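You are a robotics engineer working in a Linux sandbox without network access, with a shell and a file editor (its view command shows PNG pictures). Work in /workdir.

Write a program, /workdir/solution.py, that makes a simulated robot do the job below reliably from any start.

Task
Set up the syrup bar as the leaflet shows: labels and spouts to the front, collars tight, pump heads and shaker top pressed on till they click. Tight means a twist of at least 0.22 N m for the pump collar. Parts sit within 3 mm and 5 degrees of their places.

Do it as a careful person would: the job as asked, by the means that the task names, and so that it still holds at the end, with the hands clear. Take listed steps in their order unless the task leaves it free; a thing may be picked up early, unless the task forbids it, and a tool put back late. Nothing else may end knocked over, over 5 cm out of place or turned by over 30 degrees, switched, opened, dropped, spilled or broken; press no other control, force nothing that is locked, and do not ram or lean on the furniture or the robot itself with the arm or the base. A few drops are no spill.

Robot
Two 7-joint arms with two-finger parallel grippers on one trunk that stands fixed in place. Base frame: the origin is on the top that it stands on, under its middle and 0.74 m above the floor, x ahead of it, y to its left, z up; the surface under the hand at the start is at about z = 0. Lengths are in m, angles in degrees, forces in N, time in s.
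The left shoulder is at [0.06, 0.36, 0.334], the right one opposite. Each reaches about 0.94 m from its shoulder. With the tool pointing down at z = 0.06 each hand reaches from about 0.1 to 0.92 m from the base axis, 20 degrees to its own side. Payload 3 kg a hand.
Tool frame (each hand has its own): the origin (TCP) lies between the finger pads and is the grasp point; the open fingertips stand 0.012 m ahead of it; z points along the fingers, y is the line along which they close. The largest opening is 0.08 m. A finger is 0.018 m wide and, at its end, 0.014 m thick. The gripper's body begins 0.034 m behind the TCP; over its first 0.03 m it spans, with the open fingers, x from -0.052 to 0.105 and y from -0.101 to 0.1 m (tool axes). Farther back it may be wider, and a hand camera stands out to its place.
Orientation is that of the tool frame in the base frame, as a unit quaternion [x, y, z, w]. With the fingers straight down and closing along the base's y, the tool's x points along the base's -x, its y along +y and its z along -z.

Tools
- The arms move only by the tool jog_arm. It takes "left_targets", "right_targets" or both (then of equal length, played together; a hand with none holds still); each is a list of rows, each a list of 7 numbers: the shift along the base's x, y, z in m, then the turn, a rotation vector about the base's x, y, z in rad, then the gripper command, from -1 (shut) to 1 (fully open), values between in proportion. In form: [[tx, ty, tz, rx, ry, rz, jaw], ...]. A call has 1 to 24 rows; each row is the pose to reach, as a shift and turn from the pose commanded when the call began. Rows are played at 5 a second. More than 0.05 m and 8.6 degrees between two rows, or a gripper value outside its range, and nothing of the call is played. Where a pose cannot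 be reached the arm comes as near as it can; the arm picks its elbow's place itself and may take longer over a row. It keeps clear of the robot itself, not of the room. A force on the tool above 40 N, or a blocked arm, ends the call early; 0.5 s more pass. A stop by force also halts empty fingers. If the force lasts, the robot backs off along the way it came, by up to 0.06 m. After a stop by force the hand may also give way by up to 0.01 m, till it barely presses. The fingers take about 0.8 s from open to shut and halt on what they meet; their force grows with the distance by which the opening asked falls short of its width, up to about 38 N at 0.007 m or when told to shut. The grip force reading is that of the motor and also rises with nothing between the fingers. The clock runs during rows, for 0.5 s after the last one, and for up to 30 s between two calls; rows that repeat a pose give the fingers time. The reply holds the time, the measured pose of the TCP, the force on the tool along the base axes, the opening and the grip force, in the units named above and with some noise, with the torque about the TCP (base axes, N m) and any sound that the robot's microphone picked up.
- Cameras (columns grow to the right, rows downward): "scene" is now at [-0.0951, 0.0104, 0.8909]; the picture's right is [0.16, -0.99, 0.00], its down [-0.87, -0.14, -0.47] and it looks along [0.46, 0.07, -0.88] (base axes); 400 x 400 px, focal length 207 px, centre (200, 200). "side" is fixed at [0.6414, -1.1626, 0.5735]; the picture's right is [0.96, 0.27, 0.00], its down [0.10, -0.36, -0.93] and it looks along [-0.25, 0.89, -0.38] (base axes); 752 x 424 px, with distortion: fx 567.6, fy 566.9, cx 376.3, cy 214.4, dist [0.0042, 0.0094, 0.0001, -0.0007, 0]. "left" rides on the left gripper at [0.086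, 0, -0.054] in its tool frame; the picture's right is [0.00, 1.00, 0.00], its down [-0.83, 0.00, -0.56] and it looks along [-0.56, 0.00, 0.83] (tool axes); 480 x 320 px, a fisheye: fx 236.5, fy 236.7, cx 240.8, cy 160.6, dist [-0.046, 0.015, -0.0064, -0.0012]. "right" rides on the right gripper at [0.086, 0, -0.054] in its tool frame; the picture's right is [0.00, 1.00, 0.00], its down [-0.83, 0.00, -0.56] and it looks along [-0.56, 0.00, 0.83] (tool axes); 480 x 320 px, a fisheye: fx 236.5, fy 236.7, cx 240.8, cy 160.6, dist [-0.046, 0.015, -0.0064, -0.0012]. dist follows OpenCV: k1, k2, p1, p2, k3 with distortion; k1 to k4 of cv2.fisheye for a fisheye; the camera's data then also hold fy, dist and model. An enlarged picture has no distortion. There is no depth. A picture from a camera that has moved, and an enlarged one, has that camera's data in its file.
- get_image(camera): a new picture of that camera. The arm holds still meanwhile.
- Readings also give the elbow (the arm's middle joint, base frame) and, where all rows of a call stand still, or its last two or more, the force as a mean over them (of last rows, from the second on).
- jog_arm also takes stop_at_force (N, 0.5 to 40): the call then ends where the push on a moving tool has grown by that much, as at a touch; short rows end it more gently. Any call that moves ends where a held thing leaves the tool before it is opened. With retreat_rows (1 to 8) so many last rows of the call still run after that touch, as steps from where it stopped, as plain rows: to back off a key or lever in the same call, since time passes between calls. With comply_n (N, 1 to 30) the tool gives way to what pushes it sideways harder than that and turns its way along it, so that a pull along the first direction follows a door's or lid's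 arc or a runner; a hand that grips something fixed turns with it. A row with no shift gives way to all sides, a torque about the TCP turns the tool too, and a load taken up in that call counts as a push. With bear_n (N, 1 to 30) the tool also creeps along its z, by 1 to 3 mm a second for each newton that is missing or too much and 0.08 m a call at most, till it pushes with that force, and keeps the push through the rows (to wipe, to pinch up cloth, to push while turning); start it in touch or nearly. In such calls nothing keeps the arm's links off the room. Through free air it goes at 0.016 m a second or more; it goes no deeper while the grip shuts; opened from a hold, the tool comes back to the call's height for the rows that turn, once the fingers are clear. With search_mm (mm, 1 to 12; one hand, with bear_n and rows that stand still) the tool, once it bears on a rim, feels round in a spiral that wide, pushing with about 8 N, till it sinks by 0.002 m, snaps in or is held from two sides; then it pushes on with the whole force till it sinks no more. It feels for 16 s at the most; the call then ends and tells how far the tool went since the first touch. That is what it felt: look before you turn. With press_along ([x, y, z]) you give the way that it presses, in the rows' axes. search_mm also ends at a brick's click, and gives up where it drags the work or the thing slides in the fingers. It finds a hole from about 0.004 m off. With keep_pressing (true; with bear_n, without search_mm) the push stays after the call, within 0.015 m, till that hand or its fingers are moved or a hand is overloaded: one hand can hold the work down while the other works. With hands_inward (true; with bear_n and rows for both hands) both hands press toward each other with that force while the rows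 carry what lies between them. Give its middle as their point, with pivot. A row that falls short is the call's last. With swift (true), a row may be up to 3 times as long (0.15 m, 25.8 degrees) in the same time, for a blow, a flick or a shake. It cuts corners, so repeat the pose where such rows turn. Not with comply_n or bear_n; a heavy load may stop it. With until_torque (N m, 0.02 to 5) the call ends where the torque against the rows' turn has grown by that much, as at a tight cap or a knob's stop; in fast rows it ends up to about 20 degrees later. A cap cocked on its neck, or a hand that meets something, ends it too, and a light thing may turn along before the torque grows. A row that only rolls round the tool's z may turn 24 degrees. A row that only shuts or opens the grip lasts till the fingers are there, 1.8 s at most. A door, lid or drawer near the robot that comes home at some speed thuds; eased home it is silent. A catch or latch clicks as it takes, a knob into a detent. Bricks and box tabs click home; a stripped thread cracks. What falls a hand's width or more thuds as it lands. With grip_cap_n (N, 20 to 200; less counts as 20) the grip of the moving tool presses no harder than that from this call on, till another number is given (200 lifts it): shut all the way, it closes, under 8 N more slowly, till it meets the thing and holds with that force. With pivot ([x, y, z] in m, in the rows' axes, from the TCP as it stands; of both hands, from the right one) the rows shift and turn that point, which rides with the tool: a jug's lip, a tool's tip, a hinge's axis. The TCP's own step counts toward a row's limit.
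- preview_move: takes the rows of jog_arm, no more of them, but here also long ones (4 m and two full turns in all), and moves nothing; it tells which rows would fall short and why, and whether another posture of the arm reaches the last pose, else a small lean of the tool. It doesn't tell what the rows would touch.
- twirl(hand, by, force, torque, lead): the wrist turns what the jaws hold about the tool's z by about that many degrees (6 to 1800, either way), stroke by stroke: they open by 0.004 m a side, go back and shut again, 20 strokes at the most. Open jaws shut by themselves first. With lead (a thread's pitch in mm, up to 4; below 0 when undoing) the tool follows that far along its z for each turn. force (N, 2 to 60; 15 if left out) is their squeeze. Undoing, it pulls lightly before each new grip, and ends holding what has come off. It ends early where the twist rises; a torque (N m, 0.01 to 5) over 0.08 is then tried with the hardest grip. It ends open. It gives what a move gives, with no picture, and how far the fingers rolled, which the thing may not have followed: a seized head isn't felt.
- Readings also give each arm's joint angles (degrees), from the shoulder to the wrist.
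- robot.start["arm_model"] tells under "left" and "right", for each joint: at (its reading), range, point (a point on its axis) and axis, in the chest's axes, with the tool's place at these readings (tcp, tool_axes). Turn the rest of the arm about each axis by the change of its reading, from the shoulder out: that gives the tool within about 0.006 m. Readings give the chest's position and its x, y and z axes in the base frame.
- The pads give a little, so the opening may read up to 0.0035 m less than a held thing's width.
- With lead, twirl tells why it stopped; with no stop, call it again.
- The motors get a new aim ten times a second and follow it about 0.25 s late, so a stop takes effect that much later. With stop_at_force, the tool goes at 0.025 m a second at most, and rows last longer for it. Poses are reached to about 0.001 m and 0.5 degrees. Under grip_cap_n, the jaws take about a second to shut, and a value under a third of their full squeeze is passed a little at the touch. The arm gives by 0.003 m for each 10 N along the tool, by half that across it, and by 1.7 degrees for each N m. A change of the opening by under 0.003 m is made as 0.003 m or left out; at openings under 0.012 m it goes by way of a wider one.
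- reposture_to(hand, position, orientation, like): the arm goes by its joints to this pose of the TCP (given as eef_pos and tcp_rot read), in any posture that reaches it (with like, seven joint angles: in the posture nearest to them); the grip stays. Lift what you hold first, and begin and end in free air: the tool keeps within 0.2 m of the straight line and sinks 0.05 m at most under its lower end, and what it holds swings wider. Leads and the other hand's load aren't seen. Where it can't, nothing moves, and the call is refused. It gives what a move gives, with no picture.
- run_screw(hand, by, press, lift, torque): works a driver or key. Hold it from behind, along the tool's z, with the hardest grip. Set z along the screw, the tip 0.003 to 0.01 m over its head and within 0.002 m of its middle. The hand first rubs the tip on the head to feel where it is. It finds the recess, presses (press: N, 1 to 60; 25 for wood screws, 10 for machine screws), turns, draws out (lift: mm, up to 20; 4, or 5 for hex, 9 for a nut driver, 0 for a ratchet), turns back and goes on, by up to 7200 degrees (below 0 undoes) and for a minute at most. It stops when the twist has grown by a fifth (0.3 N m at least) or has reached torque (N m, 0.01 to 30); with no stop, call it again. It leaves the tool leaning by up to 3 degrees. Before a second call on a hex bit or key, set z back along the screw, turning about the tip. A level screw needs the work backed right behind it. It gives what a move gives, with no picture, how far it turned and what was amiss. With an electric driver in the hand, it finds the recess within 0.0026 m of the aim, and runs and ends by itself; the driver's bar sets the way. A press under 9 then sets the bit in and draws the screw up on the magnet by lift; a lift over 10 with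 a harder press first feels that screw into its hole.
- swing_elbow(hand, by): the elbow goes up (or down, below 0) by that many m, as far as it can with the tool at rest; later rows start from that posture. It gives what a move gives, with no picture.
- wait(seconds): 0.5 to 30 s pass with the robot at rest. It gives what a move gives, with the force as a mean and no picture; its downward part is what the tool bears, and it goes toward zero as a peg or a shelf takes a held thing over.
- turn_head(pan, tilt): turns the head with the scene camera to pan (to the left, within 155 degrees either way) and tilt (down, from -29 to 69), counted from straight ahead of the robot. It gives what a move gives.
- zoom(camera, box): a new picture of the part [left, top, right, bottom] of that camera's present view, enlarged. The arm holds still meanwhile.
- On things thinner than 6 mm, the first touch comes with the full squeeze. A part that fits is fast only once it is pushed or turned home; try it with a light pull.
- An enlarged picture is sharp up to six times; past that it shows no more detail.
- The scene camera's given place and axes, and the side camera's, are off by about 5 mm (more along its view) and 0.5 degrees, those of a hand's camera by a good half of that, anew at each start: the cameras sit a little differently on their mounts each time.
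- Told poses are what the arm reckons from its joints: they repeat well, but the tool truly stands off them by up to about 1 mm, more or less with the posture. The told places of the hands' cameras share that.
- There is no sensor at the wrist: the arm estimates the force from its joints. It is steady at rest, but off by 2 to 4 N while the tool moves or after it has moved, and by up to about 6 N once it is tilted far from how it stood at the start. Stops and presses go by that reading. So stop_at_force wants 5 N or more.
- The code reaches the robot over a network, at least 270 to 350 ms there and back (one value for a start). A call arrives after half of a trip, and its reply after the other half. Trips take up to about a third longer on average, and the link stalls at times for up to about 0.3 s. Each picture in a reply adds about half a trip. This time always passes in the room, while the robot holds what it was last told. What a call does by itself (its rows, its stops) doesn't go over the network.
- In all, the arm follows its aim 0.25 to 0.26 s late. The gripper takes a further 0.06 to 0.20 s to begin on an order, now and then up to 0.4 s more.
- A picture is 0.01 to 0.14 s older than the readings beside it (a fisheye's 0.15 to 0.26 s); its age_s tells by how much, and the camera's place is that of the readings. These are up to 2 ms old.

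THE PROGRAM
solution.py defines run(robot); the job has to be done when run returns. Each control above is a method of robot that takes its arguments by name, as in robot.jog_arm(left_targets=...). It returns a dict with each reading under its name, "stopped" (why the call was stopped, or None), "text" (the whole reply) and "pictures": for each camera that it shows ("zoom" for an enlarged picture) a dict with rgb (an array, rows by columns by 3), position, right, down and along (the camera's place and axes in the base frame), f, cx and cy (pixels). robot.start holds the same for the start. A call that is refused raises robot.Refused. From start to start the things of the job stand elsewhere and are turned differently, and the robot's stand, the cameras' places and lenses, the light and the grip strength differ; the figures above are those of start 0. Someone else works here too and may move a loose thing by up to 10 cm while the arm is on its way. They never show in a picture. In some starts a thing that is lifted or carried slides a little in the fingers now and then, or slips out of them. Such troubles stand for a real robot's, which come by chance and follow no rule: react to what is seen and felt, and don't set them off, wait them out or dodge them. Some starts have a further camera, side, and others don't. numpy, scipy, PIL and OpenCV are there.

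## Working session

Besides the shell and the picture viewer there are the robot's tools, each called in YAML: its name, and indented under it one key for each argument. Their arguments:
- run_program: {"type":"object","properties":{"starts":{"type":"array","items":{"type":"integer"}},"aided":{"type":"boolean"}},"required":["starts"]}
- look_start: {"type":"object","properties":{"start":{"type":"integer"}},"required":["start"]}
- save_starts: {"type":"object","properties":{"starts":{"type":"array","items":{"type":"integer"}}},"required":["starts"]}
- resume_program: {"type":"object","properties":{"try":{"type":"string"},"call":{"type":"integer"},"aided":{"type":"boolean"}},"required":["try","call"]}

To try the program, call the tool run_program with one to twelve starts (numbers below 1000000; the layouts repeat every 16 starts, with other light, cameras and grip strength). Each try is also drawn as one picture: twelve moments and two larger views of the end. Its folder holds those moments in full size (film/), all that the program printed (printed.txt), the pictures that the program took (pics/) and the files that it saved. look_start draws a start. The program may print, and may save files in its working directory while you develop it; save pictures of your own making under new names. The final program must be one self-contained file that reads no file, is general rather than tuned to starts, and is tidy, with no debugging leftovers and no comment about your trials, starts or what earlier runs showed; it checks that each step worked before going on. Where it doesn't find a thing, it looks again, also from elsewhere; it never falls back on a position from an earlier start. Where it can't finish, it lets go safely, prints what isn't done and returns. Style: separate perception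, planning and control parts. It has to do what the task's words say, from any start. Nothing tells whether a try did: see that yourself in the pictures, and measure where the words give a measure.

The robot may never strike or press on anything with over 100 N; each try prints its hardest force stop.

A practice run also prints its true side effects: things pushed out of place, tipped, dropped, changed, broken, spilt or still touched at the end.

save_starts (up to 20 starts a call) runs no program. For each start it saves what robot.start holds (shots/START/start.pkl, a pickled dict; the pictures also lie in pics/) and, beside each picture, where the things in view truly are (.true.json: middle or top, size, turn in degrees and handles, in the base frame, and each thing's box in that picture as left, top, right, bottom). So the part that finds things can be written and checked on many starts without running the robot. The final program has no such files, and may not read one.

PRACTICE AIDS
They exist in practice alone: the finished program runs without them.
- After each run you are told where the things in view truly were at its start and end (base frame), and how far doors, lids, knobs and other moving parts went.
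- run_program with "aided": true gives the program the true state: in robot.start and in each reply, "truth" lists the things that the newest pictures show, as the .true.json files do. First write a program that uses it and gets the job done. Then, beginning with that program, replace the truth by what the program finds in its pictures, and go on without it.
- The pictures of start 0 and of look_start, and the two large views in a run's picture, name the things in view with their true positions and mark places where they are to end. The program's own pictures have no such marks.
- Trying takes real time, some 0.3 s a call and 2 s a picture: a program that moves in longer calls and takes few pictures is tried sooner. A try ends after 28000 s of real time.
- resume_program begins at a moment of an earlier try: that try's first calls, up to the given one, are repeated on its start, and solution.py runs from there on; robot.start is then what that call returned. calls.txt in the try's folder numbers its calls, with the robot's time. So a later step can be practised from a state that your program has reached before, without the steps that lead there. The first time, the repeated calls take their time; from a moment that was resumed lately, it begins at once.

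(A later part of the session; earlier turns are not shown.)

```bash
cd /workdir; cat dev/p0_head.py dev/p1_shapes.py; cat dev/lg; cat dev/devtail.py
```

```text
"""Sets up the syrup bar as its leaflet shows.

The file has four parts: the shapes of the things, perception (finding things and measuring their
poses in pictures), planning (arm postures and collision-free ways) and control (moves, skills and
the order of the job). Lengths are in metres and angles in radians unless a name says otherwise.
"""
from contextlib import suppress
from dataclasses import dataclass, field, replace
from functools import cached_property

import cv2
import numpy as np
from scipy import ndimage
from scipy.sparse import csr_matrix
from scipy.sparse.csgraph import dijkstra
from scipy.spatial import cKDTree
from scipy.spatial.transform import Rotation

HANDS = ("left", "right")
OTHER = {"left": "right", "right": "left"}
UP = np.array([0.0, 0.0, 1.0])
DEG = np.pi / 180


class Trouble(Exception):
    """A step did not go as it should."""


def pose(position=(0, 0, 0), rotation=None):
    T = np.eye(4)
    T[:3, 3] = position
    if rotation is not None:
        T[:3, :3] = rotation
    return T


def turn(axis, angle):
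    return Rotation.from_euler(axis, angle).as_matrix()


def upright(x, y, z=0.0, yaw=0.0):
    return pose((x, y, z), turn("z", yaw))


def shifted(T, shift):
    return pose(T[:3, 3] + shift, T[:3, :3])


def raised(T, height):
    return shifted(T, height * UP)


def backed(T, distance):
    return shifted(T, -distance * T[:3, 2])


def inverse(T):
    return pose(-T[:3, :3].T @ T[:3, 3], T[:3, :3].T)


def apply(T, points):
    return np.asarray(points) @ T[:3, :3].T + T[:3, 3]


def yaw_of(T):
    return np.arctan2(T[1, 0] - T[0, 1], T[0, 0] + T[1, 1])


def lean_of(T):
    return np.arccos(np.clip(T[2, 2], -1, 1))


def wrap(angle, period=2 * np.pi):
    return (angle + period / 2) % period - period / 2


def unit(v):
    return v / (np.linalg.norm(v, axis=-1, keepdims=True) + 1e-12)


def rotation_between(A, B):
    """The rotation vector, in base axes, that takes pose A's axes to pose B's."""
    return Rotation.from_matrix(B[:3, :3] @ A[:3, :3].T).as_rotvec()


def apart(A, B):
    return np.linalg.norm(A[:2, 3] - B[:2, 3])


def tool_pose(position, heading, tilt=0.0):
    """Fingers down, the hand camera looking toward `heading`; `tilt` leans the fingers that way too."""
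    return pose(position, turn("z", heading) @ turn("y", np.pi - tilt))


@dataclass
class Solid:
    """A box, or with `radius` a box rounded in plan (an upright cylinder if it has no width)."""
    frame: np.ndarray
    half: tuple
    radius: float = 0.0

    def moved(self, T):
        return Solid(T @ self.frame, self.half, self.radius)


def box(x, y, z):
    bounds = np.array([x, y, z], float)
    return Solid(pose(bounds.mean(1)), tuple(np.diff(bounds)[:, 0] / 2))


def cylinder(radius, z, x=0.0, y=0.0):
    return Solid(pose((x, y, np.mean(z))), (0.0, 0.0, (z[1] - z[0]) / 2), radius)


def moved(solids, T):
    return [solid.moved(T) for solid in solids]


def distances(solids, points):
    """Signed distances from points (..., 3) to each solid: (..., len(solids))."""
    frames = np.array([s.frame for s in solids], np.float32)
    axes = frames[:, :3, :3].transpose(1, 2, 0).reshape(3, -1)
    origins = np.einsum("sij,si->js", frames[:, :3, :3], frames[:, :3, 3])
    flat = np.asarray(points, np.float32).reshape(-1, 3)
    d = np.abs((flat @ axes).reshape(len(flat), 3, -1) - origins) - np.array([s.half for s in solids], np.float32).T
    plan = (np.hypot(np.maximum(d[:, 0], 0), np.maximum(d[:, 1], 0)) + np.minimum(np.maximum(d[:, 0], d[:, 1]), 0)
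            - np.array([s.radius for s in solids], np.float32))
    out = np.hypot(np.maximum(plan, 0), np.maximum(d[:, 2], 0)) + np.minimum(np.maximum(plan, d[:, 2]), 0)
    return out.reshape(np.shape(points)[:-1] + (len(solids),))


# ======================================================================================================
# The things. A thing's frame stands at the middle of its foot, z up, with its front toward -y.
# ======================================================================================================

def segment(a, b, spacing):
    a, b = np.array(a, float), np.array(b, float)
    count = max(2, int(np.linalg.norm(b - a) / spacing))
    t = (np.arange(count)[:, None] + 0.75) / (count + 0.5)
    return np.hstack([a + t * (b - a), np.tile(unit(b - a), (count, 1))])


def circle(radius, z, count, x=0.0, y=0.0):
    angle = np.arange(count) * 2 * np.pi / count
    c, s, one = np.cos(angle), np.sin(angle), np.ones(count)
    return np.stack([x + radius * c, y + radius * s, z * one, -s, c, 0 * one], 1)


def rectangle(x, y, z, spacing, corner=0.0):
    return ([segment((x[0] + corner, v, z), (x[1] - corner, v, z), spacing) for v in y]
            + [segment((u, y[0] + corner, z), (u, y[1] - corner, z), spacing) for u in x])


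def span(middle, half):
    return middle - half, middle + half


def walls(x, y, z, thickness):
    return [box((x[0], x[0] + thickness), y, z), box((x[1] - thickness, x[1]), y, z),
            box(x, (y[0], y[0] + thickness), z), box(x, (y[1] - thickness, y[1]), z)]


@dataclass(eq=False)
class Shape:
    """`creases` are rows of edge points with their tangents and `barrels` (radius, z0, z1, x, y) the round parts
    whose outline is seen. `opaque` solids hide what lies behind them and `bulk` is kept clear of. `lid` is the height of
    the level face that is looked for, and the edges repeat after a turn by `symmetry` (0 for any turn)."""
    name: str
    creases: list
    opaque: list
    bulk: list
    barrels: list = field(default_factory=list)
    lid: float = 0.0
    symmetry: float = 0.0

    @property
    def points(self):
        return np.vstack(self.creases)[:, :3]

    @property
    def radius(self):
        return np.linalg.norm(self.points[:, :2], axis=1).max()

    def edges(self, eye):
        rows = list(self.creases)
        for radius, z0, z1, *middle in self.barrels:
            dx, dy = eye[:2] - middle
            for side in (-1, 1) if np.hypot(dx, dy) > 2 * radius else ():
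                angle = np.arctan2(dy, dx) + side * np.arccos(radius / np.hypot(dx, dy))
                outward = np.array([np.cos(angle), np.sin(angle)])
                if (outward * middle >= 0).all():
                    x, y = middle + radius * outward
                    rows.append(segment((x, y, z0), (x, y, z1), max((radius + np.hypot(*middle) / 2) / 6, 0.001)))
        return rows


FLOOR_Z = 0.016
POCKET_X, POCKET_Y = (-0.152, -0.076, 0.0, 0.076), 0.0255
RING_X, TROUGH_X, TROUGH_Y = 0.152, -0.038, -0.0335


def stand_shape():
    plate = span(0, 0.1948), span(0, 0.0623)
    rim, bed = (span(TROUGH_X, 0.15), span(TROUGH_Y, 0.025)), (span(TROUGH_X, 0.146), span(TROUGH_Y, 0.021))
    creases = rectangle(*plate, FLOOR_Z - 0.0003, 0.005, 0.003) + rectangle(*plate, 0.0003, 0.005, 0.003)
    creases += rectangle(*rim, 0.022, 0.008) + rectangle(*bed, 0.022, 0.008) + rectangle(*bed, FLOOR_Z, 0.008)
    creases += [circle(0.0276, 0.036, 36, RING_X, POCKET_Y), circle(0.0247, 0.036, 36, RING_X, POCKET_Y),
                circle(0.0276, FLOOR_Z, 24, RING_X, POCKET_Y)]
    opaque = [box(*plate, (0.001, FLOOR_Z - 0.001)), cylinder(0.0276, (0.01, 0.036), RING_X, POCKET_Y)] + walls(*rim, (0.01, 0.022), 0.004)
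    for x in POCKET_X:
        for half, z, spacing in ((0.031, 0.044, 0.005), (0.028, 0.044, 0.005), (0.031, FLOOR_Z, 0.008), (0.026, FLOOR_Z, 0.008)):
            creases += rectangle(span(x, half), span(POCKET_Y, half), z, spacing)
        opaque += walls(span(x, 0.031), span(POCKET_Y, 0.031), (0.01, 0.044), 0.003)
    bulk = [box(*plate, (0, 0.022)), box((-0.183, 0.107), span(POCKET_Y, 0.031), (0, 0.044)),
            cylinder(0.028, (0, 0.036), RING_X, POCKET_Y)]
    return Shape("stand", creases, opaque, bulk, lid=FLOOR_Z, symmetry=2 * np.pi)


def flask_shape(name):
    top, foot, core = span(0, 0.0245), span(0, 0.025), span(0, 0.0232)
    creases = rectangle(top, top, 0.103, 0.002, 0.004) + rectangle(foot, foot, 0.001, 0.004, 0.005)
    creases += [circle(0.014, 0.1343, 20), circle(0.0107, 0.134, 14), circle(0.023, 0.1028, 28)]
    barrels = [(0.014, 0.117, 0.134, 0, 0)] + [(0.005, 0.004, 0.098, x, y) for x in span(0, 0.02) for y in span(0, 0.02)]
    opaque = [box(core, core, (0.001, 0.103)), cylinder(0.0135, (0.1, 0.133))]
    return Shape(name, creases, opaque, [box(top, top, (0, 0.103)), cylinder(0.015, (0.1, 0.135))], barrels, 0.103, np.pi / 2)


def round_shape(name, steps, rings, lid):
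    """A turned part from its steps (radius, z0, z1) and its visible rings (radius, z)."""
    solids = [cylinder(radius, (z0, z1)) for radius, z0, z1 in steps]
    creases = [circle(radius, z, int(16 + 1800 * radius)) for radius, z in rings]
    return Shape(name, creases, solids, solids, [(*step, 0, 0) for step in steps], lid)


def stacked(lower, upper, height):
    """The shape of one turned part with another on it."""
    lift = upright(0, 0, height)
    return replace(lower, creases=lower.creases + [rows + [0, 0, height, 0, 0, 0] for rows in upper.creases],
                   opaque=lower.opaque + moved(upper.opaque, lift),
                   barrels=lower.barrels + [np.add(barrel, (0, height, height, 0, 0)) for barrel in upper.barrels])


def head_shape():
    body = round_shape("pump head", [(0.014, 0, 0.0188)], [(0.014, 0.0188), (0.012, 0.0209), (0.014, 0.0136), (0.014, 0.0)], 0.02)
    spout = [segment((x, -0.015, z), (x, -0.055, z), 0.0015) for x in span(0, 0.004) for z in (0.019, 0.012)]
    tip = segment((-0.004, -0.0549, 0.019), (0.004, -0.0549, 0.019), 0.0015)
    solids = body.bulk + [box(span(0, 0.004), (-0.055, -0.01), (0.012, 0.019))]
    return replace(body, creases=body.creases + spout + [tip], opaque=solids, bulk=solids, symmetry=2 * np.pi)


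def top_shape():
    rings = [(0.0231, z) for z in (0.0, 0.0121, 0.014, 0.0161)] + [(0.0215, 0.0177)]
    body = round_shape("shaker top", [(0.0232, 0.0, 0.0161)], rings, 0.0177)
    dots = [circle(0.0015, 0.0177, 6, *middle[:2]) for radius, count in ((0, 1), (0.0068, 6), (0.0136, 12))
            for middle in circle(radius, 0, count)]
    solids = body.bulk + [cylinder(0.0213, (0.016, 0.0177))]
    return replace(body, creases=body.creases + dots, opaque=solids, bulk=solids, symmetry=np.pi / 3)


def trough_shape():
    x, y, inside = span(0, 0.145), span(0, 0.02), (span(0, 0.1424), span(0, 0.0174))
    creases = (rectangle(span(0, 0.1445), span(0, 0.0197), 0.019, 0.002, 0.005) + rectangle(*inside, 0.0195, 0.002, 0.004)
               + rectangle(*inside, 0.002, 0.002, 0.004) + rectangle(x, y, 0.001, 0.004, 0.006))
    creases = [rows[::3] if len(rows) > 30 else rows for rows in creases]
    opaque = walls(span(0, 0.1442), span(0, 0.0192), (0, 0.019), 0.0014) + [box(x, y, (0, 0.001))]
    return Shape("drip trough", creases, opaque, walls(x, y, (0, 0.02), 0.0015), lid=0.02, symmetry=np.pi)


def rack_shape():
    x, y = span(0, 0.109), span(0, 0.0217)
    creases = rectangle(x, y, RACK_Z, 0.004) + [circle(0.0136, RACK_Z + 0.0015, 16, hole) for hole in RACK_HOLES]
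    return Shape("rack", creases, [box(x, y, (RACK_Z - 0.012, RACK_Z))], [box(x, span(0, 0.031), (0, RACK_Z))],
                 lid=RACK_Z, symmetry=np.pi)


def leaflet_shape():
    lean = pose(rotation=turn("x", 60 * DEG))
    flat = rectangle(span(0, 0.212), (0, 0.302), 0, 0.008) + rectangle((0.01, 0.196), (0.015, 0.074), 0, 0.003)
    creases = [np.hstack([apply(lean, rows[:, :3]), apply(lean, rows[:, 3:])]) for rows in flat]
    bulk = [box(span(0, 0.214), (0, 0.306), (-0.02, 0)).moved(lean), box(span(0, 0.214), (0.12, 0.2), (0, 0.2))]
    return Shape("leaflet", creases, bulk[:1], bulk, symmetry=2 * np.pi)


RACK_Z, RACKED_Z, RACK_HOLES = 0.122, 0.006, (-0.078, -0.026, 0.026, 0.078)
STAND, TROUGH, HEAD, TOP = stand_shape(), trough_shape(), head_shape(), top_shape()
FLASKS = [flask_shape(flavour + " flask") for flavour in ("cake batter", "chocolate", "raspberry", "mint")]
RACK, LEAFLET = rack_shape(), leaflet_shape()
PUMP = round_shape("pump", [(0.003, 0.001, 0.064), (0.009, 0.081, 0.116), (0.0136, 0.116, 0.1175), (0.006, 0.1175, 0.145), (0.004, 0.146, 0.155)],
                   [(0.003, 0.0005), (0.0135, 0.1175), (0.006, 0.1448), (0.004, 0.155), (0.003, 0.156)], 0.1175)
COLLAR = round_shape("pump collar", [(0.0184, 0.0, 0.013)], [(0.0177, 0.0171), (0.0065, 0.0171), (0.0182, 0.0)], 0.017)
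COLLAR.opaque = COLLAR.bulk = COLLAR.bulk + [cylinder(0.0177, (0.013, 0.0171))]
SHAKER = round_shape("sprinkle shaker", [(0.022, 0.002, 0.0547)],
                     [(0.022, 0.0), (0.022, 0.0547), (0.0188, 0.0575), (0.0165, 0.0575), (0.0196, 0.0666), (0.0166, 0.0676)], 0.03)
SHAKER.bulk = SHAKER.bulk + [cylinder(0.0196, (0.054, 0.068))]
COLLAR_Z = 0.1035
COLLARED_PUMP = stacked(PUMP, COLLAR, COLLAR_Z)
#!/bin/bash
# compact log view: lg RUN [from] [to]   (call numbers); env W width, T=1 keeps torques, R=1 keeps repostures
awk -v a=${2:-0} -v b=${3:-99999} '{ if (match($0,/^ *#[0-9]+/)) { s=substr($0,RSTART,RLENGTH); gsub(/[ #]/,"",s); n=s+0 } if (n>=a && n<=b) print }' /workdir/runs/$1/log.txt | grep -v "zoom {" | ( [ -n "$R" ] && cat || grep -vE "reposture_to.*dq [0-9]+ $" ) | sed -E "s/reposture_to  /rep /; s/jog_arm /jog /; $( [ -z "$Q" ] && echo 's/ q \[[^]]*\]//;' ) $( [ -z "$T" ] && echo 's/ T \[[^]]*\]//;' ) s/'//g; s/, / /g; s/\[ +/[/g; s/ +/ /g; s/stop_at_force: /F/; s/the force on the tool changed by as much as was asked; the commanded pose now lies on the rows line as far along as the tool got/FORCE/; s/ \((left|right) hand\)//; s/ press_along: \[0 0 -1\]//; s/ t [0-9.]+ p/ p/" | cut -c1-${W:-230}


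# ---- development logger ----
import time as _time, pickle as _pickle, traceback as _tb
_LOG = open('log.txt', 'w'); _T0 = _time.time(); _PICS = []; _FITS = []
np.set_printoptions(precision=2, suppress=True, linewidth=250)
def log(*a): _LOG.write(" ".join(map(str, a)) + "\n"); _LOG.flush()
class _Spy:
    def __init__(s, robot): s.robot = robot; s.start = robot.start; s.Refused = robot.Refused; s.n = 0; s.last = robot.start; s.truth = []; s.known = {}
    def __getattr__(s, name):
        def call(**k):
            s.n += 1
            kk = {a: (round(b, 3) if isinstance(b, float) else b) for a, b in k.items() if a not in ('left_targets', 'right_targets', 'position', 'orientation', 'like', 'hand')}
            try: r = getattr(s.robot, name)(**k)
            except s.robot.Refused as e:
                log(f'#{s.n}', name, kk, 'REFUSED', e, k.get('hand'), np.round(k.get('position', 0), 3).tolist(), np.round(k.get('like', 0), 1).tolist()); s.n -= 1; raise
            if 'truth' in r:
                s.truth = r['truth']
                for t in s.truth:
                    old = s.known.setdefault(t['name'], [])
                    if not any(np.linalg.norm(np.subtract(t['centre'], c)) < .008 for c in old):
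                        if s.n > 30 and (t['foot_top_z'][0] < .012 or t['tilt'] > 15): log(f'   #{s.n} TRUTH new place', t['name'], t['centre'], t['yaw'], t['tilt'])
                        old.append(t['centre'])
            if name in ('zoom', 'get_image'):
                pic = list(r['pictures'].values())[0]
                _PICS.append(dict(n=s.n, camera=k['camera'], kind=name, position=pic['position'], cx=pic['cx'], truth=r.get('truth'),
                                  **{a: s.last[a] for a in ('left_eef_pos', 'left_tcp_rot', 'right_eef_pos', 'right_tcp_rot', 'left_width', 'right_width')}))
                log(f'#{s.n}', name, kk); return r
            if 'left_eef_pos' in r: s.last = r
            h = s.h = 'left' if 'left_targets' in k or k.get('hand') == 'left' else 'right' if name != 'wait' else getattr(s, '__dict__').get('h', 'left')
            extra = [l for l in r['text'].split('\n') if not l.startswith(('left_', 'right_', 'chest', 'head pan', 'time_s', 'left joints', 'right joints', 'stops so far'))]
            rows = k.get(h + '_targets')
            log(f'#{s.n}', name, kk or '', h[0], (f'd={(np.array(rows[-1][:3]) * 1000).round(1)}{f" r{np.degrees(np.linalg.norm(rows[-1][3:6])):.1f}" if np.linalg.norm(rows[-1][3:6]) > .01 else ""} j={rows[-1][6]:.2f} n={len(rows)}' if rows else ''), 't', r.get('time_s'), 'p', r.get(h + '_eef_pos'), 'F', r.get(h + '_ft_force'), 'T', r.get(h + '_ft_torque'),
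                'w', r.get(h + '_width'), r.get(h + '_grip_force'), f"q {r.get(h + '_joint angles')} dq {np.abs(np.array(r.get(h + '_joint angles')) - k['like']).max():.0f}" if name == 'reposture_to' else '', ' | '.join(extra))
            return r
        return call
def truth_of(shape, T, within=.03):
    n = 'syrup stand' if shape is STAND else shape.name.replace(' flask', ' syrup flask')
    c = {STAND: (0, 0, .022), TROUGH: (0, 0, .01), PUMP: (0, 0, .078), COLLAR: (0, 0, .0085), HEAD: (0, -.0205, .0105), SHAKER: (0, 0, .034), TOP: (0, 0, .008)}.get(shape, (0, 0, .0675))
    P = apply(T, c); L = [t for t in SPY.truth if t['name'] == n]
    t = min(L, key=lambda t: np.linalg.norm(P - t['centre'])) if L else None
    return (t, P) if t and np.linalg.norm(P - t['centre']) < within else (None, P)
def truth_error(shape, T):
    t, P = truth_of(shape, T)
    return f"ERR {((P - t['centre']) * 1000).round(1)} yaw {np.degrees(wrap(yaw_of(T) - t['yaw'] * DEG, shape.symmetry or 1e-6)):.1f} tilt {np.degrees(lean_of(T)):.1f}/{t['tilt']}" if t else ''
def _record(kind, shape, T, picture, fit, **more):
    _FITS.append(dict(kind=kind, n=SPY.n, shape=shape.name, T=T, camera=picture.camera, eye=picture.pose, blockers=[(b.frame, b.half, b.radius) for b in picture.blockers],
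                      fit=fit.pose, support=fit.support, truth=truth_of(shape, T)[0], **more))
_in_hand, _locate, _calibrate, _measure, _fill = locate_in_hand, locate, calibrate, Scout.measure, Job.fill
def locate_in_hand(shape, T, tool, picture, *a):
    fit = _in_hand(shape, T, tool, picture, *a); change = inverse(tool) @ fit.pose @ inverse(T) @ tool
    _record('hand', shape, T, picture, fit, tool=tool)
    log(f'   #{SPY.n} in hand', round(fit.support, 2), len(fit.sure), (change[:3, 3] * 1000).round(1), np.degrees(Rotation.from_matrix(change[:3, :3]).as_rotvec()).round(1), truth_error(shape, fit.pose), '| before', truth_error(shape, T))
    return fit
def locate(shape, T, picture, *a):
    global _LAST
    _LAST = _locate(shape, T, picture, *a); return _LAST
def calibrate(shape, pictures, *a, **k):
    fit, mount = _calibrate(shape, pictures, *a, **k)
    log('   calibrated', pictures[0].camera, truth_error(shape, fit)); return fit, mount
def _logged_measure(self, thing, picture, *a, **k):
    T = thing.pose
    try: return _measure(self, thing, picture, *a, **k)
    finally:
        fit = _LAST; _record('rest', thing.shape, T, picture, fit, args=a, looks=self.looks_of(thing) is not thing.shape, placed=thing.placed)
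        log(f'   #{SPY.n} measure', thing.shape.name, round(fit.support, 2), len(fit.sure), 'moved', ((fit.pose[:3, 3] - T[:3, 3]) * 1000).round(1), round(np.degrees(wrap(yaw_of(fit.pose) - yaw_of(T))), 1), truth_error(thing.shape, fit.pose))
def _logged_fill(self, site, *a):
    log('==', site.name); checkpoint(self)
    if site is self.sites[0]: show_room(self.room)
    r = _fill(self, site, *a)
    log('   done', site.name, [(t['name'][:11], t['centre'], t['yaw'], t['tilt']) for t in SPY.truth if np.linalg.norm(t['centre'][:2] - site.pose[:2, 3]) < .03 and 'stand' not in t['name']]); return r
_print = print
def print(*a, **k):
    log('!!', *a)
    if str(a[0])[:4] in ('Stop', 'Not ', 'The ') or 'Error' in str(a[0]): _print(*a, **k)
_add = Room.add
def _logged_add(self, shape, T):
    log(f'   #{SPY.n} found', shape.name, (T[:3, 3] * 1000).round(), truth_error(shape, T)); return _add(self, shape, T)
Scout.measure, Job.fill, Room.add = _logged_measure, _logged_fill, _logged_add
def show_room(room):
    log('area', room.area.tolist())
    for t in room.things: log('  ', t.shape.name, t.pose[:3, 3] * 1000, round(np.degrees(yaw_of(t.pose))), {k: round(float(v), 2) for k, v in t.signs.items()} or '', truth_error(t.shape, t.pose))
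_run = run if 'run' in globals() else None
def run(robot):
    global SPY, _START
    SPY = _Spy(robot); _START = dict(robot.start)
    try: (globals().get('experiment') or _run)(SPY)
    except Exception:
        log(_tb.format_exc()); print(_tb.format_exc()[-200:])
    finally:
        log('REAL', round(_time.time() - _T0), 'cpu', round(_time.process_time())); _pickle.dump(_PICS, open('pics.pkl', 'wb')); _pickle.dump(_FITS, open('fits.pkl', 'wb'))
_SHAPES = {s.name: s for s in [STAND, TROUGH, HEAD, TOP, RACK, LEAFLET, PUMP, COLLAR, SHAKER] + FLASKS}
def checkpoint(job, tag=''):
    th = job.room.things + job.room.lost; ix = lambda t: None if t is None else th.index(t)
    d = dict(things=[{**vars(t), 'shape': t.shape.name, 'carrier': ix(t.carrier)} for t in th], lost=len(job.room.lost), area=job.room.area, sites=[ix(s.thing) for s in job.sites], done=[s.done for s in job.sites], mounts=job.scout.cameras.mounts,
             jaws=job.body.jaws, aims=job.body.aims, loads={h: l and (ix(l.thing), vars(l.hold), l.held) for h, l in job.mover.loads.items()}, unseen=job.scout.unseen, start=_START, last={k: v for k, v in job.body.readings.items() if k != 'pictures'})
    _pickle.dump(d, open(f'cp_{SPY.n}.pkl', 'wb')); log('CHECKPOINT', SPY.n, tag, 'cpu', round(_time.process_time()), 'real', round(_time.time() - _T0))
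def restore(robot, path):
    global _START
    d = _pickle.load(open(path, 'rb')); robot.start = _START = d['start']; robot.n = int(path.split('_')[-1][:-4]); robot.last = d['last']
    job = Job(robot); job.body.readings = d['last']; job.body.jaws = d['jaws']; job.body.aims = d['aims']; job.room.area = d['area']; job.scout.cameras.mounts = d['mounts']; job.scout.unseen = d['unseen']
    for t in d['things']:
        job.room.things.append(Thing(_SHAPES[t['shape']], t['pose'])); vars(job.room.things[-1]).update({k: v for k, v in t.items() if k != 'shape'})
    th = job.room.things; job.sites = leaflet_steps(job.room.all(STAND)[0])
    for t in th: t.carrier = None if t.carrier is None else th[t.carrier]
    k = len(th) - d['lost']; job.room.things, job.room.lost = th[:k], th[k:]
    for s, i, k in zip(job.sites, d['sites'], d['done']): s.thing, s.done = None if i is None else th[i], k
    job.mover.loads.update({h: l and Load(th[l[0]], Hold(**l[1]), l[2]) for h, l in d['loads'].items()})
    return job
```

```bash
cd /workdir; grep -nE "^==|!!|CHECKPOINT" runs/028_start120/log.txt | grep -A1 -E "head|shaker" | cut -c1-150 | head -50
```

```text
535:== head of the cake batter flask
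536:CHECKPOINT 361  cpu 179 real 1327
564:== head of the chocolate flask
565:CHECKPOINT 382  cpu 185 real 1359
595:== head of the raspberry flask
596:CHECKPOINT 405  cpu 214 real 1489
633:== head of the mint flask
634:CHECKPOINT 434  cpu 220 real 1545
691:== sprinkle shaker
692:CHECKPOINT 480  cpu 238 real 1646
719:== shaker top
720:CHECKPOINT 500  cpu 246 real 1711
```

```bash
cd /workdir; R=1 W=260 dev/lg 028_start120 405 500
```

```text
#405 jog l d=[33.4 -10.6 60.6] j=0.15 n=4 p [0.4701 0.2518 0.2574] F [-2.5 -1.1 -1.4] w 0.0459 0.1 
 done head of the chocolate flask [(chocolate s [0.437 0.262 0.084] -87.0 0) (pump [0.437 0.262 0.113] -57.0 0) (pump collar [0.437 0.262 0.147] 48.0 0)]
== head of the raspberry flask
CHECKPOINT 405 cpu 214 real 1489
#406 rep l p [0.3332 -0.067 0.2831] F [-1.1 -2.6 -0.7] w 0.0459 0.0 dq 2 
#407 rep l p [0.3336 -0.0673 0.0836] F [-0.6 -0.2 -0.1] w 0.0459 0.0 dq 1 
#408 jog l d=[0. 0. 0.] j=0.15 n=1 p [0.3336 -0.0671 0.0839] F [-0.9 -1.2 -0.4] w 0.0459 0.0 
 #409 measure pump head 0.72 218 moved [-0.2 0.6 -0.1] 0.9 ERR [0.1 -0. -0.6] yaw -0.9 tilt 0.0/0
#410 jog l d=[2.3 -4. -19.3] r0.9 j=0.15 n=1 p [0.3355 -0.0711 0.0641] F [-1.4 -3.0 0.6] w 0.0459 0.0 
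#411 jog {F10} l d=[6.9 -11. -48.3] j=0.15 n=3 p [0.3433 -0.0818 0.0157] F [-2.3 -1.9 -1.1] w 0.0459 0.0 
 #412 measure pump head 0.6 207 moved [0.6 -0.5 -0. ] -2.6 ERR [-0.3 -0.7 -0.5] yaw -3.4 tilt 0.0/0
#413 jog l d=[0. -0.4 0.1] r1.6 j=0.15 n=1 p [0.3432 -0.0825 0.016] F [-2.0 -2.2 -0.7] w 0.0459 0.2 
#414 jog l d=[0.1 0. -0. ] r0.6 j=0.15 n=1 p [0.3427 -0.0826 0.0161] F [-1.0 -1.0 -1.4] w 0.0459 0.0 
#415 jog l d=[0.4 0.1 -0.1] j=0.15 n=1 p [0.3427 -0.0826 0.016] F [-1.5 -0.8 -0.5] w 0.0459 0.2 
#416 jog l d=[0.4 0.1 -0. ] j=0.15 n=1 p [0.3437 -0.0826 0.016] F [0.2 -1.0 -0.1] w 0.0459 0.0 
#417 jog l d=[0. 0. 0.] j=-1.00 n=1 p [0.3434 -0.0822 0.0159] F [0.9 -0.6 -0.9] w 0.0267 40.6 
#418 jog l d=[0. 0. 40.] j=-1.00 n=3 p [0.344 -0.082 0.056] F [-0.6 -1.6 -1.4] w 0.0267 40.3 
#419 rep l p [0.3442 -0.082 0.1867] F [-1.8 -2.1 -0.2] w 0.0267 41.1 dq 0 
#420 rep l p [0.4407 0.1845 0.3009] F [-1.5 -1.6 -0.6] w 0.0267 40.5 dq 2 
#421 rep l p [0.4406 0.1841 0.2409] F [-0.8 -1.6 -1.6] w 0.0267 41.4 dq 2 
 #422 in hand 0.64 122 [-0.3 0.9 0.1] [-3.8 0.1 -12.8] ERR [-0.9 -4. 0.4] yaw 9.5 tilt 0.5/1 | before ERR [-1.7 1.6 0.4] yaw -3.9 tilt 0.3/1
 #422 measure pump 0.7 211 moved [-1.9 0.5 0. ] 0.0 ERR [-1.2 -0.7 0. ] yaw 0.0 tilt 0.0/0
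#423 jog l d=[-1.7 1.5 -0. ] r13.4 j=-1.00 n=2 p [0.4394 0.1863 0.2411] F [-1.6 -0.7 -2.5] w 0.0267 41.1 
#424 jog {F8} l d=[0. 0. -31.] j=-1.00 n=2 p [0.4388 0.1864 0.2103] F [-3.0 -0.9 -1.1] w 0.0267 40.4 
#425 jog l d=[-0.1 -0.3 -0.2] j=-1.00 n=1 p [0.4389 0.1857 0.2094] F [-2.1 -1.4 -1.9] w 0.0267 41.4 
#426 jog {F7} l d=[0. 0. -20.6] j=-1.00 n=11 p [0.439 0.1856 0.2047] F [-2.1 -2.8 0.5] w 0.0267 41.0 stopped in row 6: FORCE
#427 jog {F22} l d=[0. 0. -24.9] j=-1.00 n=13 p [0.4391 0.1854 0.196] F [-2.6 -1.8 -0.8] w 0.0267 41.2 heard: snap | stopped in row 11: FORCE
#428 jog l d=[0. 0. 0.] j=0.15 n=1 p [0.4391 0.1854 0.1959] F [-1.7 -2.3 -2.2] w 0.0459 0.0 
 #429 measure pump head 0.64 141 moved [0.2 -0.3 0.1] 16.1 ERR [-0.5 -9.5 -0.4] yaw 26.4 tilt 0.0/0
#430 jog l d=[0. 0. 0.] j=-1.00 n=1 p [0.4383 0.1856 0.1959] F [-1.8 -2.4 -2.5] w 0.0267 41.1 
#431 jog l d=[0.1 -0. 0. ] r16.1 j=-1.00 n=3 p [0.439 0.1852 0.1962] F [-1.7 0.0 -0.3] w 0.0267 41.2 
#432 jog l d=[0. 0. 0.] j=0.15 n=1 p [0.4391 0.1854 0.1962] F [-1.1 -0.4 -0.2] w 0.0459 0.1 
 #433 measure pump head 0.67 154 moved [-0.3 0.3 0.4] -14.5 ERR [-2.8 -10.1 -0.1] yaw 26.9 tilt 0.0/0
#434 jog l d=[18.1 -2.7 67.6] j=0.15 n=4 p [0.4564 0.1834 0.2639] F [-1.9 -0.8 -3.2] w 0.0459 0.2 
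 done head of the raspberry flask [(raspberry s [0.44 0.186 0.084] -88.0 0) (pump [0.44 0.186 0.113] -56.0 0) (pump head [0.421 0.194 0.191] -113.0 0)]
== head of the mint flask
CHECKPOINT 434 cpu 220 real 1545
#435 rep l p [0.3268 -0.1917 0.2152] F [-2.5 -1.7 -2.1] w 0.0459 0.0 dq 2 
#436 rep l p [0.3265 -0.1917 0.0858] F [-1.2 -1.7 -0.4] w 0.0459 0.2 dq 1 
#437 jog l d=[0. 0. 0.] j=1.00 n=1 p [0.3266 -0.1916 0.0857] F [-1.1 -1.6 -0.3] w 0.0799 0.1 
 #438 measure pump head 0.66 213 moved [-0.1 1.6 -0.1] -1.2 ERR [-0.7 0.8 -0.6] yaw -3.0 tilt 0.0/0
#439 jog l d=[4.6 1. -19.3] r1.2 j=1.00 n=1 p [0.3312 -0.1905 0.0664] F [-1.9 -1.1 0.2] w 0.0799 0.0 
#440 jog {F10} l d=[12.7 -2.7 -48.3] j=1.00 n=3 p [0.3443 -0.1931 0.018] F [0.2 -0.9 -1.1] w 0.0799 0.1 
 #441 measure pump head 0.58 213 moved [0.6 0.5 -0. ] -5.3 ERR [-1.8 1.8 -0.5] yaw -8.2 tilt 0.0/0
#442 jog l d=[-0.7 0.5 -0. ] r3.3 j=1.00 n=1 p [0.3437 -0.1925 0.0182] F [-0.5 -0.4 -1.4] w 0.0799 0.1 
#443 jog l d=[-0.3 0.2 -0.2] r1.1 j=1.00 n=1 p [0.3435 -0.1925 0.018] F [0.0 -0.8 -1.3] w 0.0799 0.0 
#444 jog l d=[-0.2 0.2 -0. ] j=1.00 n=1 p [0.3433 -0.1927 0.0181] F [0.0 -0.9 -1.5] w 0.0799 0.1 
#445 jog l d=[0. 0. 0.] j=-1.00 n=1 p [0.3435 -0.1926 0.018] F [-0.3 -0.9 -1.6] w 0.0678 41.1 
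#446 jog l d=[0. 0. 40.] j=-1.00 n=3 p [0.3437 -0.1923 0.0585] F [-0.9 -1.1 0.5] w 0.0678 40.9 
#447 rep l p [0.3441 -0.1921 0.1881] F [-0.7 0.7 -1.0] w 0.0678 41.0 dq 1 
#448 rep l p [0.2589 -0.1319 0.118] F [-0.3 -1.9 -1.8] w 0.0678 41.0 dq 1 
#449 rep l p [0.2589 -0.1322 0.0584] F [-0.9 -1.2 -1.1] w 0.0678 40.8 dq 0 
 #450 in hand 0.64 204 [-0.4 -0.3 0. ] [0.1 -0. 0.2] ERR [0. 2.6 -0.1] yaw -9.1 tilt 0.3/0 | before ERR [0.3 3. -0.2] yaw -8.9 tilt 0.3/0
#451 jog l d=[0.3 0.4 -0.1] j=-1.00 n=1 p [0.259 -0.1321 0.0584] F [-0.9 -1.2 -1.0] w 0.0678 41.2 
#452 jog {F8} l d=[0. 0. -28.] j=-1.00 n=2 p [0.2592 -0.1319 0.0299] F [0.0 -1.2 -0.8] w 0.0678 41.1 
 #453 TRUTH new place pump head [0.259 -0.135 0.011] -81.0 0
#453 jog {F7} l d=[0. 0. -19.1] j=-1.00 n=10 p [0.2594 -0.1324 0.0178] F [0.7 -2.9 -0.8] w 0.0678 40.5 stopped in row 10: FORCE
#454 jog l d=[0. 0. 0.] j=1.00 n=1 p [0.2594 -0.1324 0.0177] F [0.9 -3.3 -1.6] w 0.0799 0.1 
#455 jog l d=[0.1 18.3 67.6] j=1.00 n=4 p [0.2603 -0.1127 0.0853] F [0.3 -1.3 -1.1] w 0.0799 0.1 
#456 rep l p [0.2799 -0.1322 0.0845] F [-0.4 -1.3 -1.5] w 0.0799 0.1 dq 0 
#457 jog l d=[0. 0. 0.] j=0.15 n=1 p [0.28 -0.1322 0.0844] F [-0.3 -1.3 -1.7] w 0.0459 0.1 
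 #458 measure pump head 0.54 212 moved [-0.7 1.3 -0.2] 7.5 ERR [0. 1. -0.7] yaw -1.6 tilt 0.0/0
#459 jog l d=[-0.7 1.3 -20. ] r7.5 j=0.15 n=2 p [0.2796 -0.1314 0.0642] F [1.0 -1.4 1.6] w 0.0459 0.1 
#460 jog {F10} l d=[0. 0. -50.] j=0.15 n=3 p [0.279 -0.1314 0.0139] F [-0.4 -1.3 0.5] w 0.0459 0.1 
 #461 measure pump head 0.72 213 moved [0.7 0.4 -0.1] 1.6 ERR [0.8 0.9 -0.6] yaw -0.0 tilt 0.0/0
#462 jog l d=[0.6 0.3 0.1] r1.0 j=0.15 n=1 p [0.2803 -0.1316 0.0142] F [-1.0 -1.2 -0.9] w 0.0459 0.2 
#463 jog l d=[-0.1 0.4 -0.1] j=0.15 n=1 p [0.28 -0.1302 0.0138] F [-0.2 -0.4 -0.3] w 0.0459 0.1 
#464 jog l d=[0. -0.5 0.1] j=0.15 n=1 p [0.2804 -0.1315 0.014] F [0.0 -0.6 -0.6] w 0.0459 0.1 
#465 jog l d=[-0.2 0.3 0. ] j=0.15 n=1 p [0.2797 -0.1303 0.0138] F [-0.9 -0.7 -1.1] w 0.0459 0.0 
#466 jog l d=[0.2 -0.4 0.1] j=0.15 n=1 p [0.2796 -0.1314 0.014] F [-2.4 -0.4 -1.1] w 0.0459 0.2 
#467 jog l d=[0. 0. 0.] j=-1.00 n=1 p [0.2796 -0.1313 0.0141] F [-2.0 -1.6 -1.7] w 0.027 41.1 
#468 jog l d=[0. 0. 40.] j=-1.00 n=3 p [0.2792 -0.1305 0.0543] F [-1.6 -4.7 -1.7] w 0.027 41.5 
#469 rep l p [0.2796 -0.1304 0.1145] F [1.4 -1.2 0.3] w 0.027 40.8 dq 0 
#470 rep l p [0.4424 0.109 0.2992] F [-2.1 -1.0 -0.9] w 0.027 41.1 dq 1 
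#471 rep l p [0.4429 0.1081 0.2389] F [-1.3 0.9 -0.7] w 0.027 40.6 dq 1 
#472 jog l d=[-0.8 18. 0.1] j=-1.00 n=1 p [0.4418 0.1264 0.2396] F [-0.8 -1.9 0.0] w 0.027 41.1 
 #473 in hand 0.64 175 [0.4 -0.7 0.6] [-0.2 -0.2 -0.2] ERR [0.5 0.2 -0.6] yaw 0.5 tilt 0.4/1 | before ERR [0.8 1. 0.1] yaw 0.3 tilt 0.1/1
 #473 measure pump 0.68 198 moved [-0.8 1.6 0.1] 0.0 ERR [-0.7 0.2 0.1] yaw -0.0 tilt 0.0/0
#474 jog l d=[0.4 -15.7 0.6] j=-1.00 n=1 p [0.4417 0.1101 0.2399] F [0.6 -1.3 -1.9] w 0.027 40.8 
#475 jog {F8} l d=[0. 0. -31.] j=-1.00 n=2 p [0.4421 0.1108 0.2084] F [-0.2 -0.7 0.3] w 0.027 41.5 
#476 jog {F7} l d=[0. 0. -21.] j=-1.00 n=11 p [0.4425 0.1103 0.2014] F [0.1 -1.7 0.5] w 0.027 41.3 stopped in row 7: FORCE
#477 jog {F22} l d=[0. 0. -23.] j=-1.00 n=12 p [0.4432 0.11 0.194] F [-0.7 0.3 1.4] w 0.027 40.9 heard: snap | stopped in row 11: FORCE
#478 jog l d=[0. 0. 0.] j=0.15 n=1 p [0.442 0.11 0.1939] F [0.5 -0.6 0.5] w 0.0462 0.0 
 #479 measure pump head 0.69 188 moved [1. 0.5 -0.1] -0.1 ERR [-0.2 0.8 -0.6] yaw 0.4 tilt 0.0/0
#480 jog l d=[0.1 -0.1 70. ] j=0.15 n=4 p [0.4418 0.1106 0.2642] F [-1.1 -2.9 -1.5] w 0.0462 0.1 
 done head of the mint flask [(mint syrup [0.443 0.11 0.084] -86.0 0) (pump [0.443 0.11 0.113] -60.0 0) (pump head [0.423 0.109 0.191] -88.0 0) (pump collar [0.443 0.11 0.147] -76.0 0)]
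== sprinkle shaker
CHECKPOINT 480 cpu 238 real 1646
#481 rep l p [0.3639 0.643 0.1739] F [-0.8 -0.6 -1.6] w 0.0462 0.1 dq 10 
#482 rep l p [0.3646 0.6431 0.1132] F [-1.0 -2.5 -0.4] w 0.0462 0.1 dq 1 
#483 jog l d=[0. 0. 0.] j=0.55 n=1 p [0.3645 0.6431 0.1134] F [-1.0 -2.5 -0.5] w 0.0621 0.1 
 #484 measure sprinkle shaker 0.46 300 moved [1.7 -1.5 -0.1] 0.2 ERR [-0. -2.1 -0.1] yaw -0.0 tilt 0.0/0
#485 jog l d=[4.3 -6. -19.3] j=0.55 n=2 p [0.368 0.6369 0.0938] F [-1.1 -1.2 0.8] w 0.0621 0.1 
#486 jog {F10} l d=[6.5 -11.2 -48.3] j=0.55 n=3 p [0.3749 0.6257 0.0463] F [0.9 -1.4 -2.2] w 0.0621 0.0 
 #487 measure sprinkle shaker 0.46 267 moved [0.4 0.1 0.2] 0.3 ERR [0.4 -2. 0.2] yaw 0.0 tilt 0.0/0
#488 jog l d=[0.3 0.2 -0.2] j=0.55 n=1 p [0.375 0.6256 0.0461] F [1.0 -1.5 -2.2] w 0.0621 0.0 
#489 jog l d=[0. 0. 0.] j=-1.00 n=1 p [0.375 0.6256 0.0461] F [1.1 -1.4 -1.9] w 0.0432 40.9 
#490 jog l d=[0. 0. 40.] j=-1.00 n=3 p [0.3755 0.6262 0.0855] F [-0.5 -1.9 -1.0] w 0.0432 41.1 
#491 rep l p [0.3763 0.6259 0.1459] F [-0.5 -0.6 -3.1] w 0.0432 41.1 dq 0 
#492 rep l p [0.4447 0.0342 0.3118] F [-1.6 -0.4 -2.5] w 0.0432 40.9 dq 5 
#493 rep l p [0.4456 0.0346 0.1123] F [-1.1 -1.3 -0.6] w 0.0432 40.4 dq 1 
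 #494 in hand 0.52 259 [0.4 0.2 -0.5] [-0. -0.2 0. ] ERR [-1.7 0.7 0.6] yaw 0.0 tilt 0.3/0 | before ERR [-1.8 1.2 0.2] yaw 0.0 tilt 0.1/0
 #494 measure stand 0.72 405 moved [-0.2 0.3 -0. ] -0.0 ERR [-1. 0.6 -0. ] yaw 0.4 tilt 0.0/0
#495 jog l d=[-0.3 0.8 -0.4] j=-1.00 n=1 p [0.4455 0.0357 0.1119] F [-0.4 -2.0 -1.7] w 0.0432 41.0 
#496 jog {F8} l d=[0. 0. -27.] j=-1.00 n=2 p [0.445 0.0358 0.0845] F [-0.1 -2.8 -2.5] w 0.0432 40.7 
#497 jog {F7} l d=[0. 0. -30.] j=-1.00 n=16 p [0.4445 0.0356 0.0621] F [-2.8 -2.2 -0.4] w 0.0432 40.9 stopped in row 15: FORCE
#498 jog l d=[0. 0. 0.] j=0.55 n=1 p [0.4445 0.0356 0.062] F [-2.2 -2.7 -1.0] w 0.0621 0.1 
#499 jog l d=[9.3 -15.3 67.7] j=0.55 n=4 p [0.4537 0.0202 0.1301] F [-1.4 -0.9 -1.1] w 0.0621 0.0 
 #500 measure sprinkle shaker 0.5 263 moved [-0.2 -0.9 0.1] -0.1 ERR [-1.4 -0.2 0.1] yaw 0.0 tilt 0.0/0
 done sprinkle shaker [(sprinkle sh [0.446 0.034 0.05] 95.0 0)]
== shaker top
CHECKPOINT 500 cpu 246 real 1711
```

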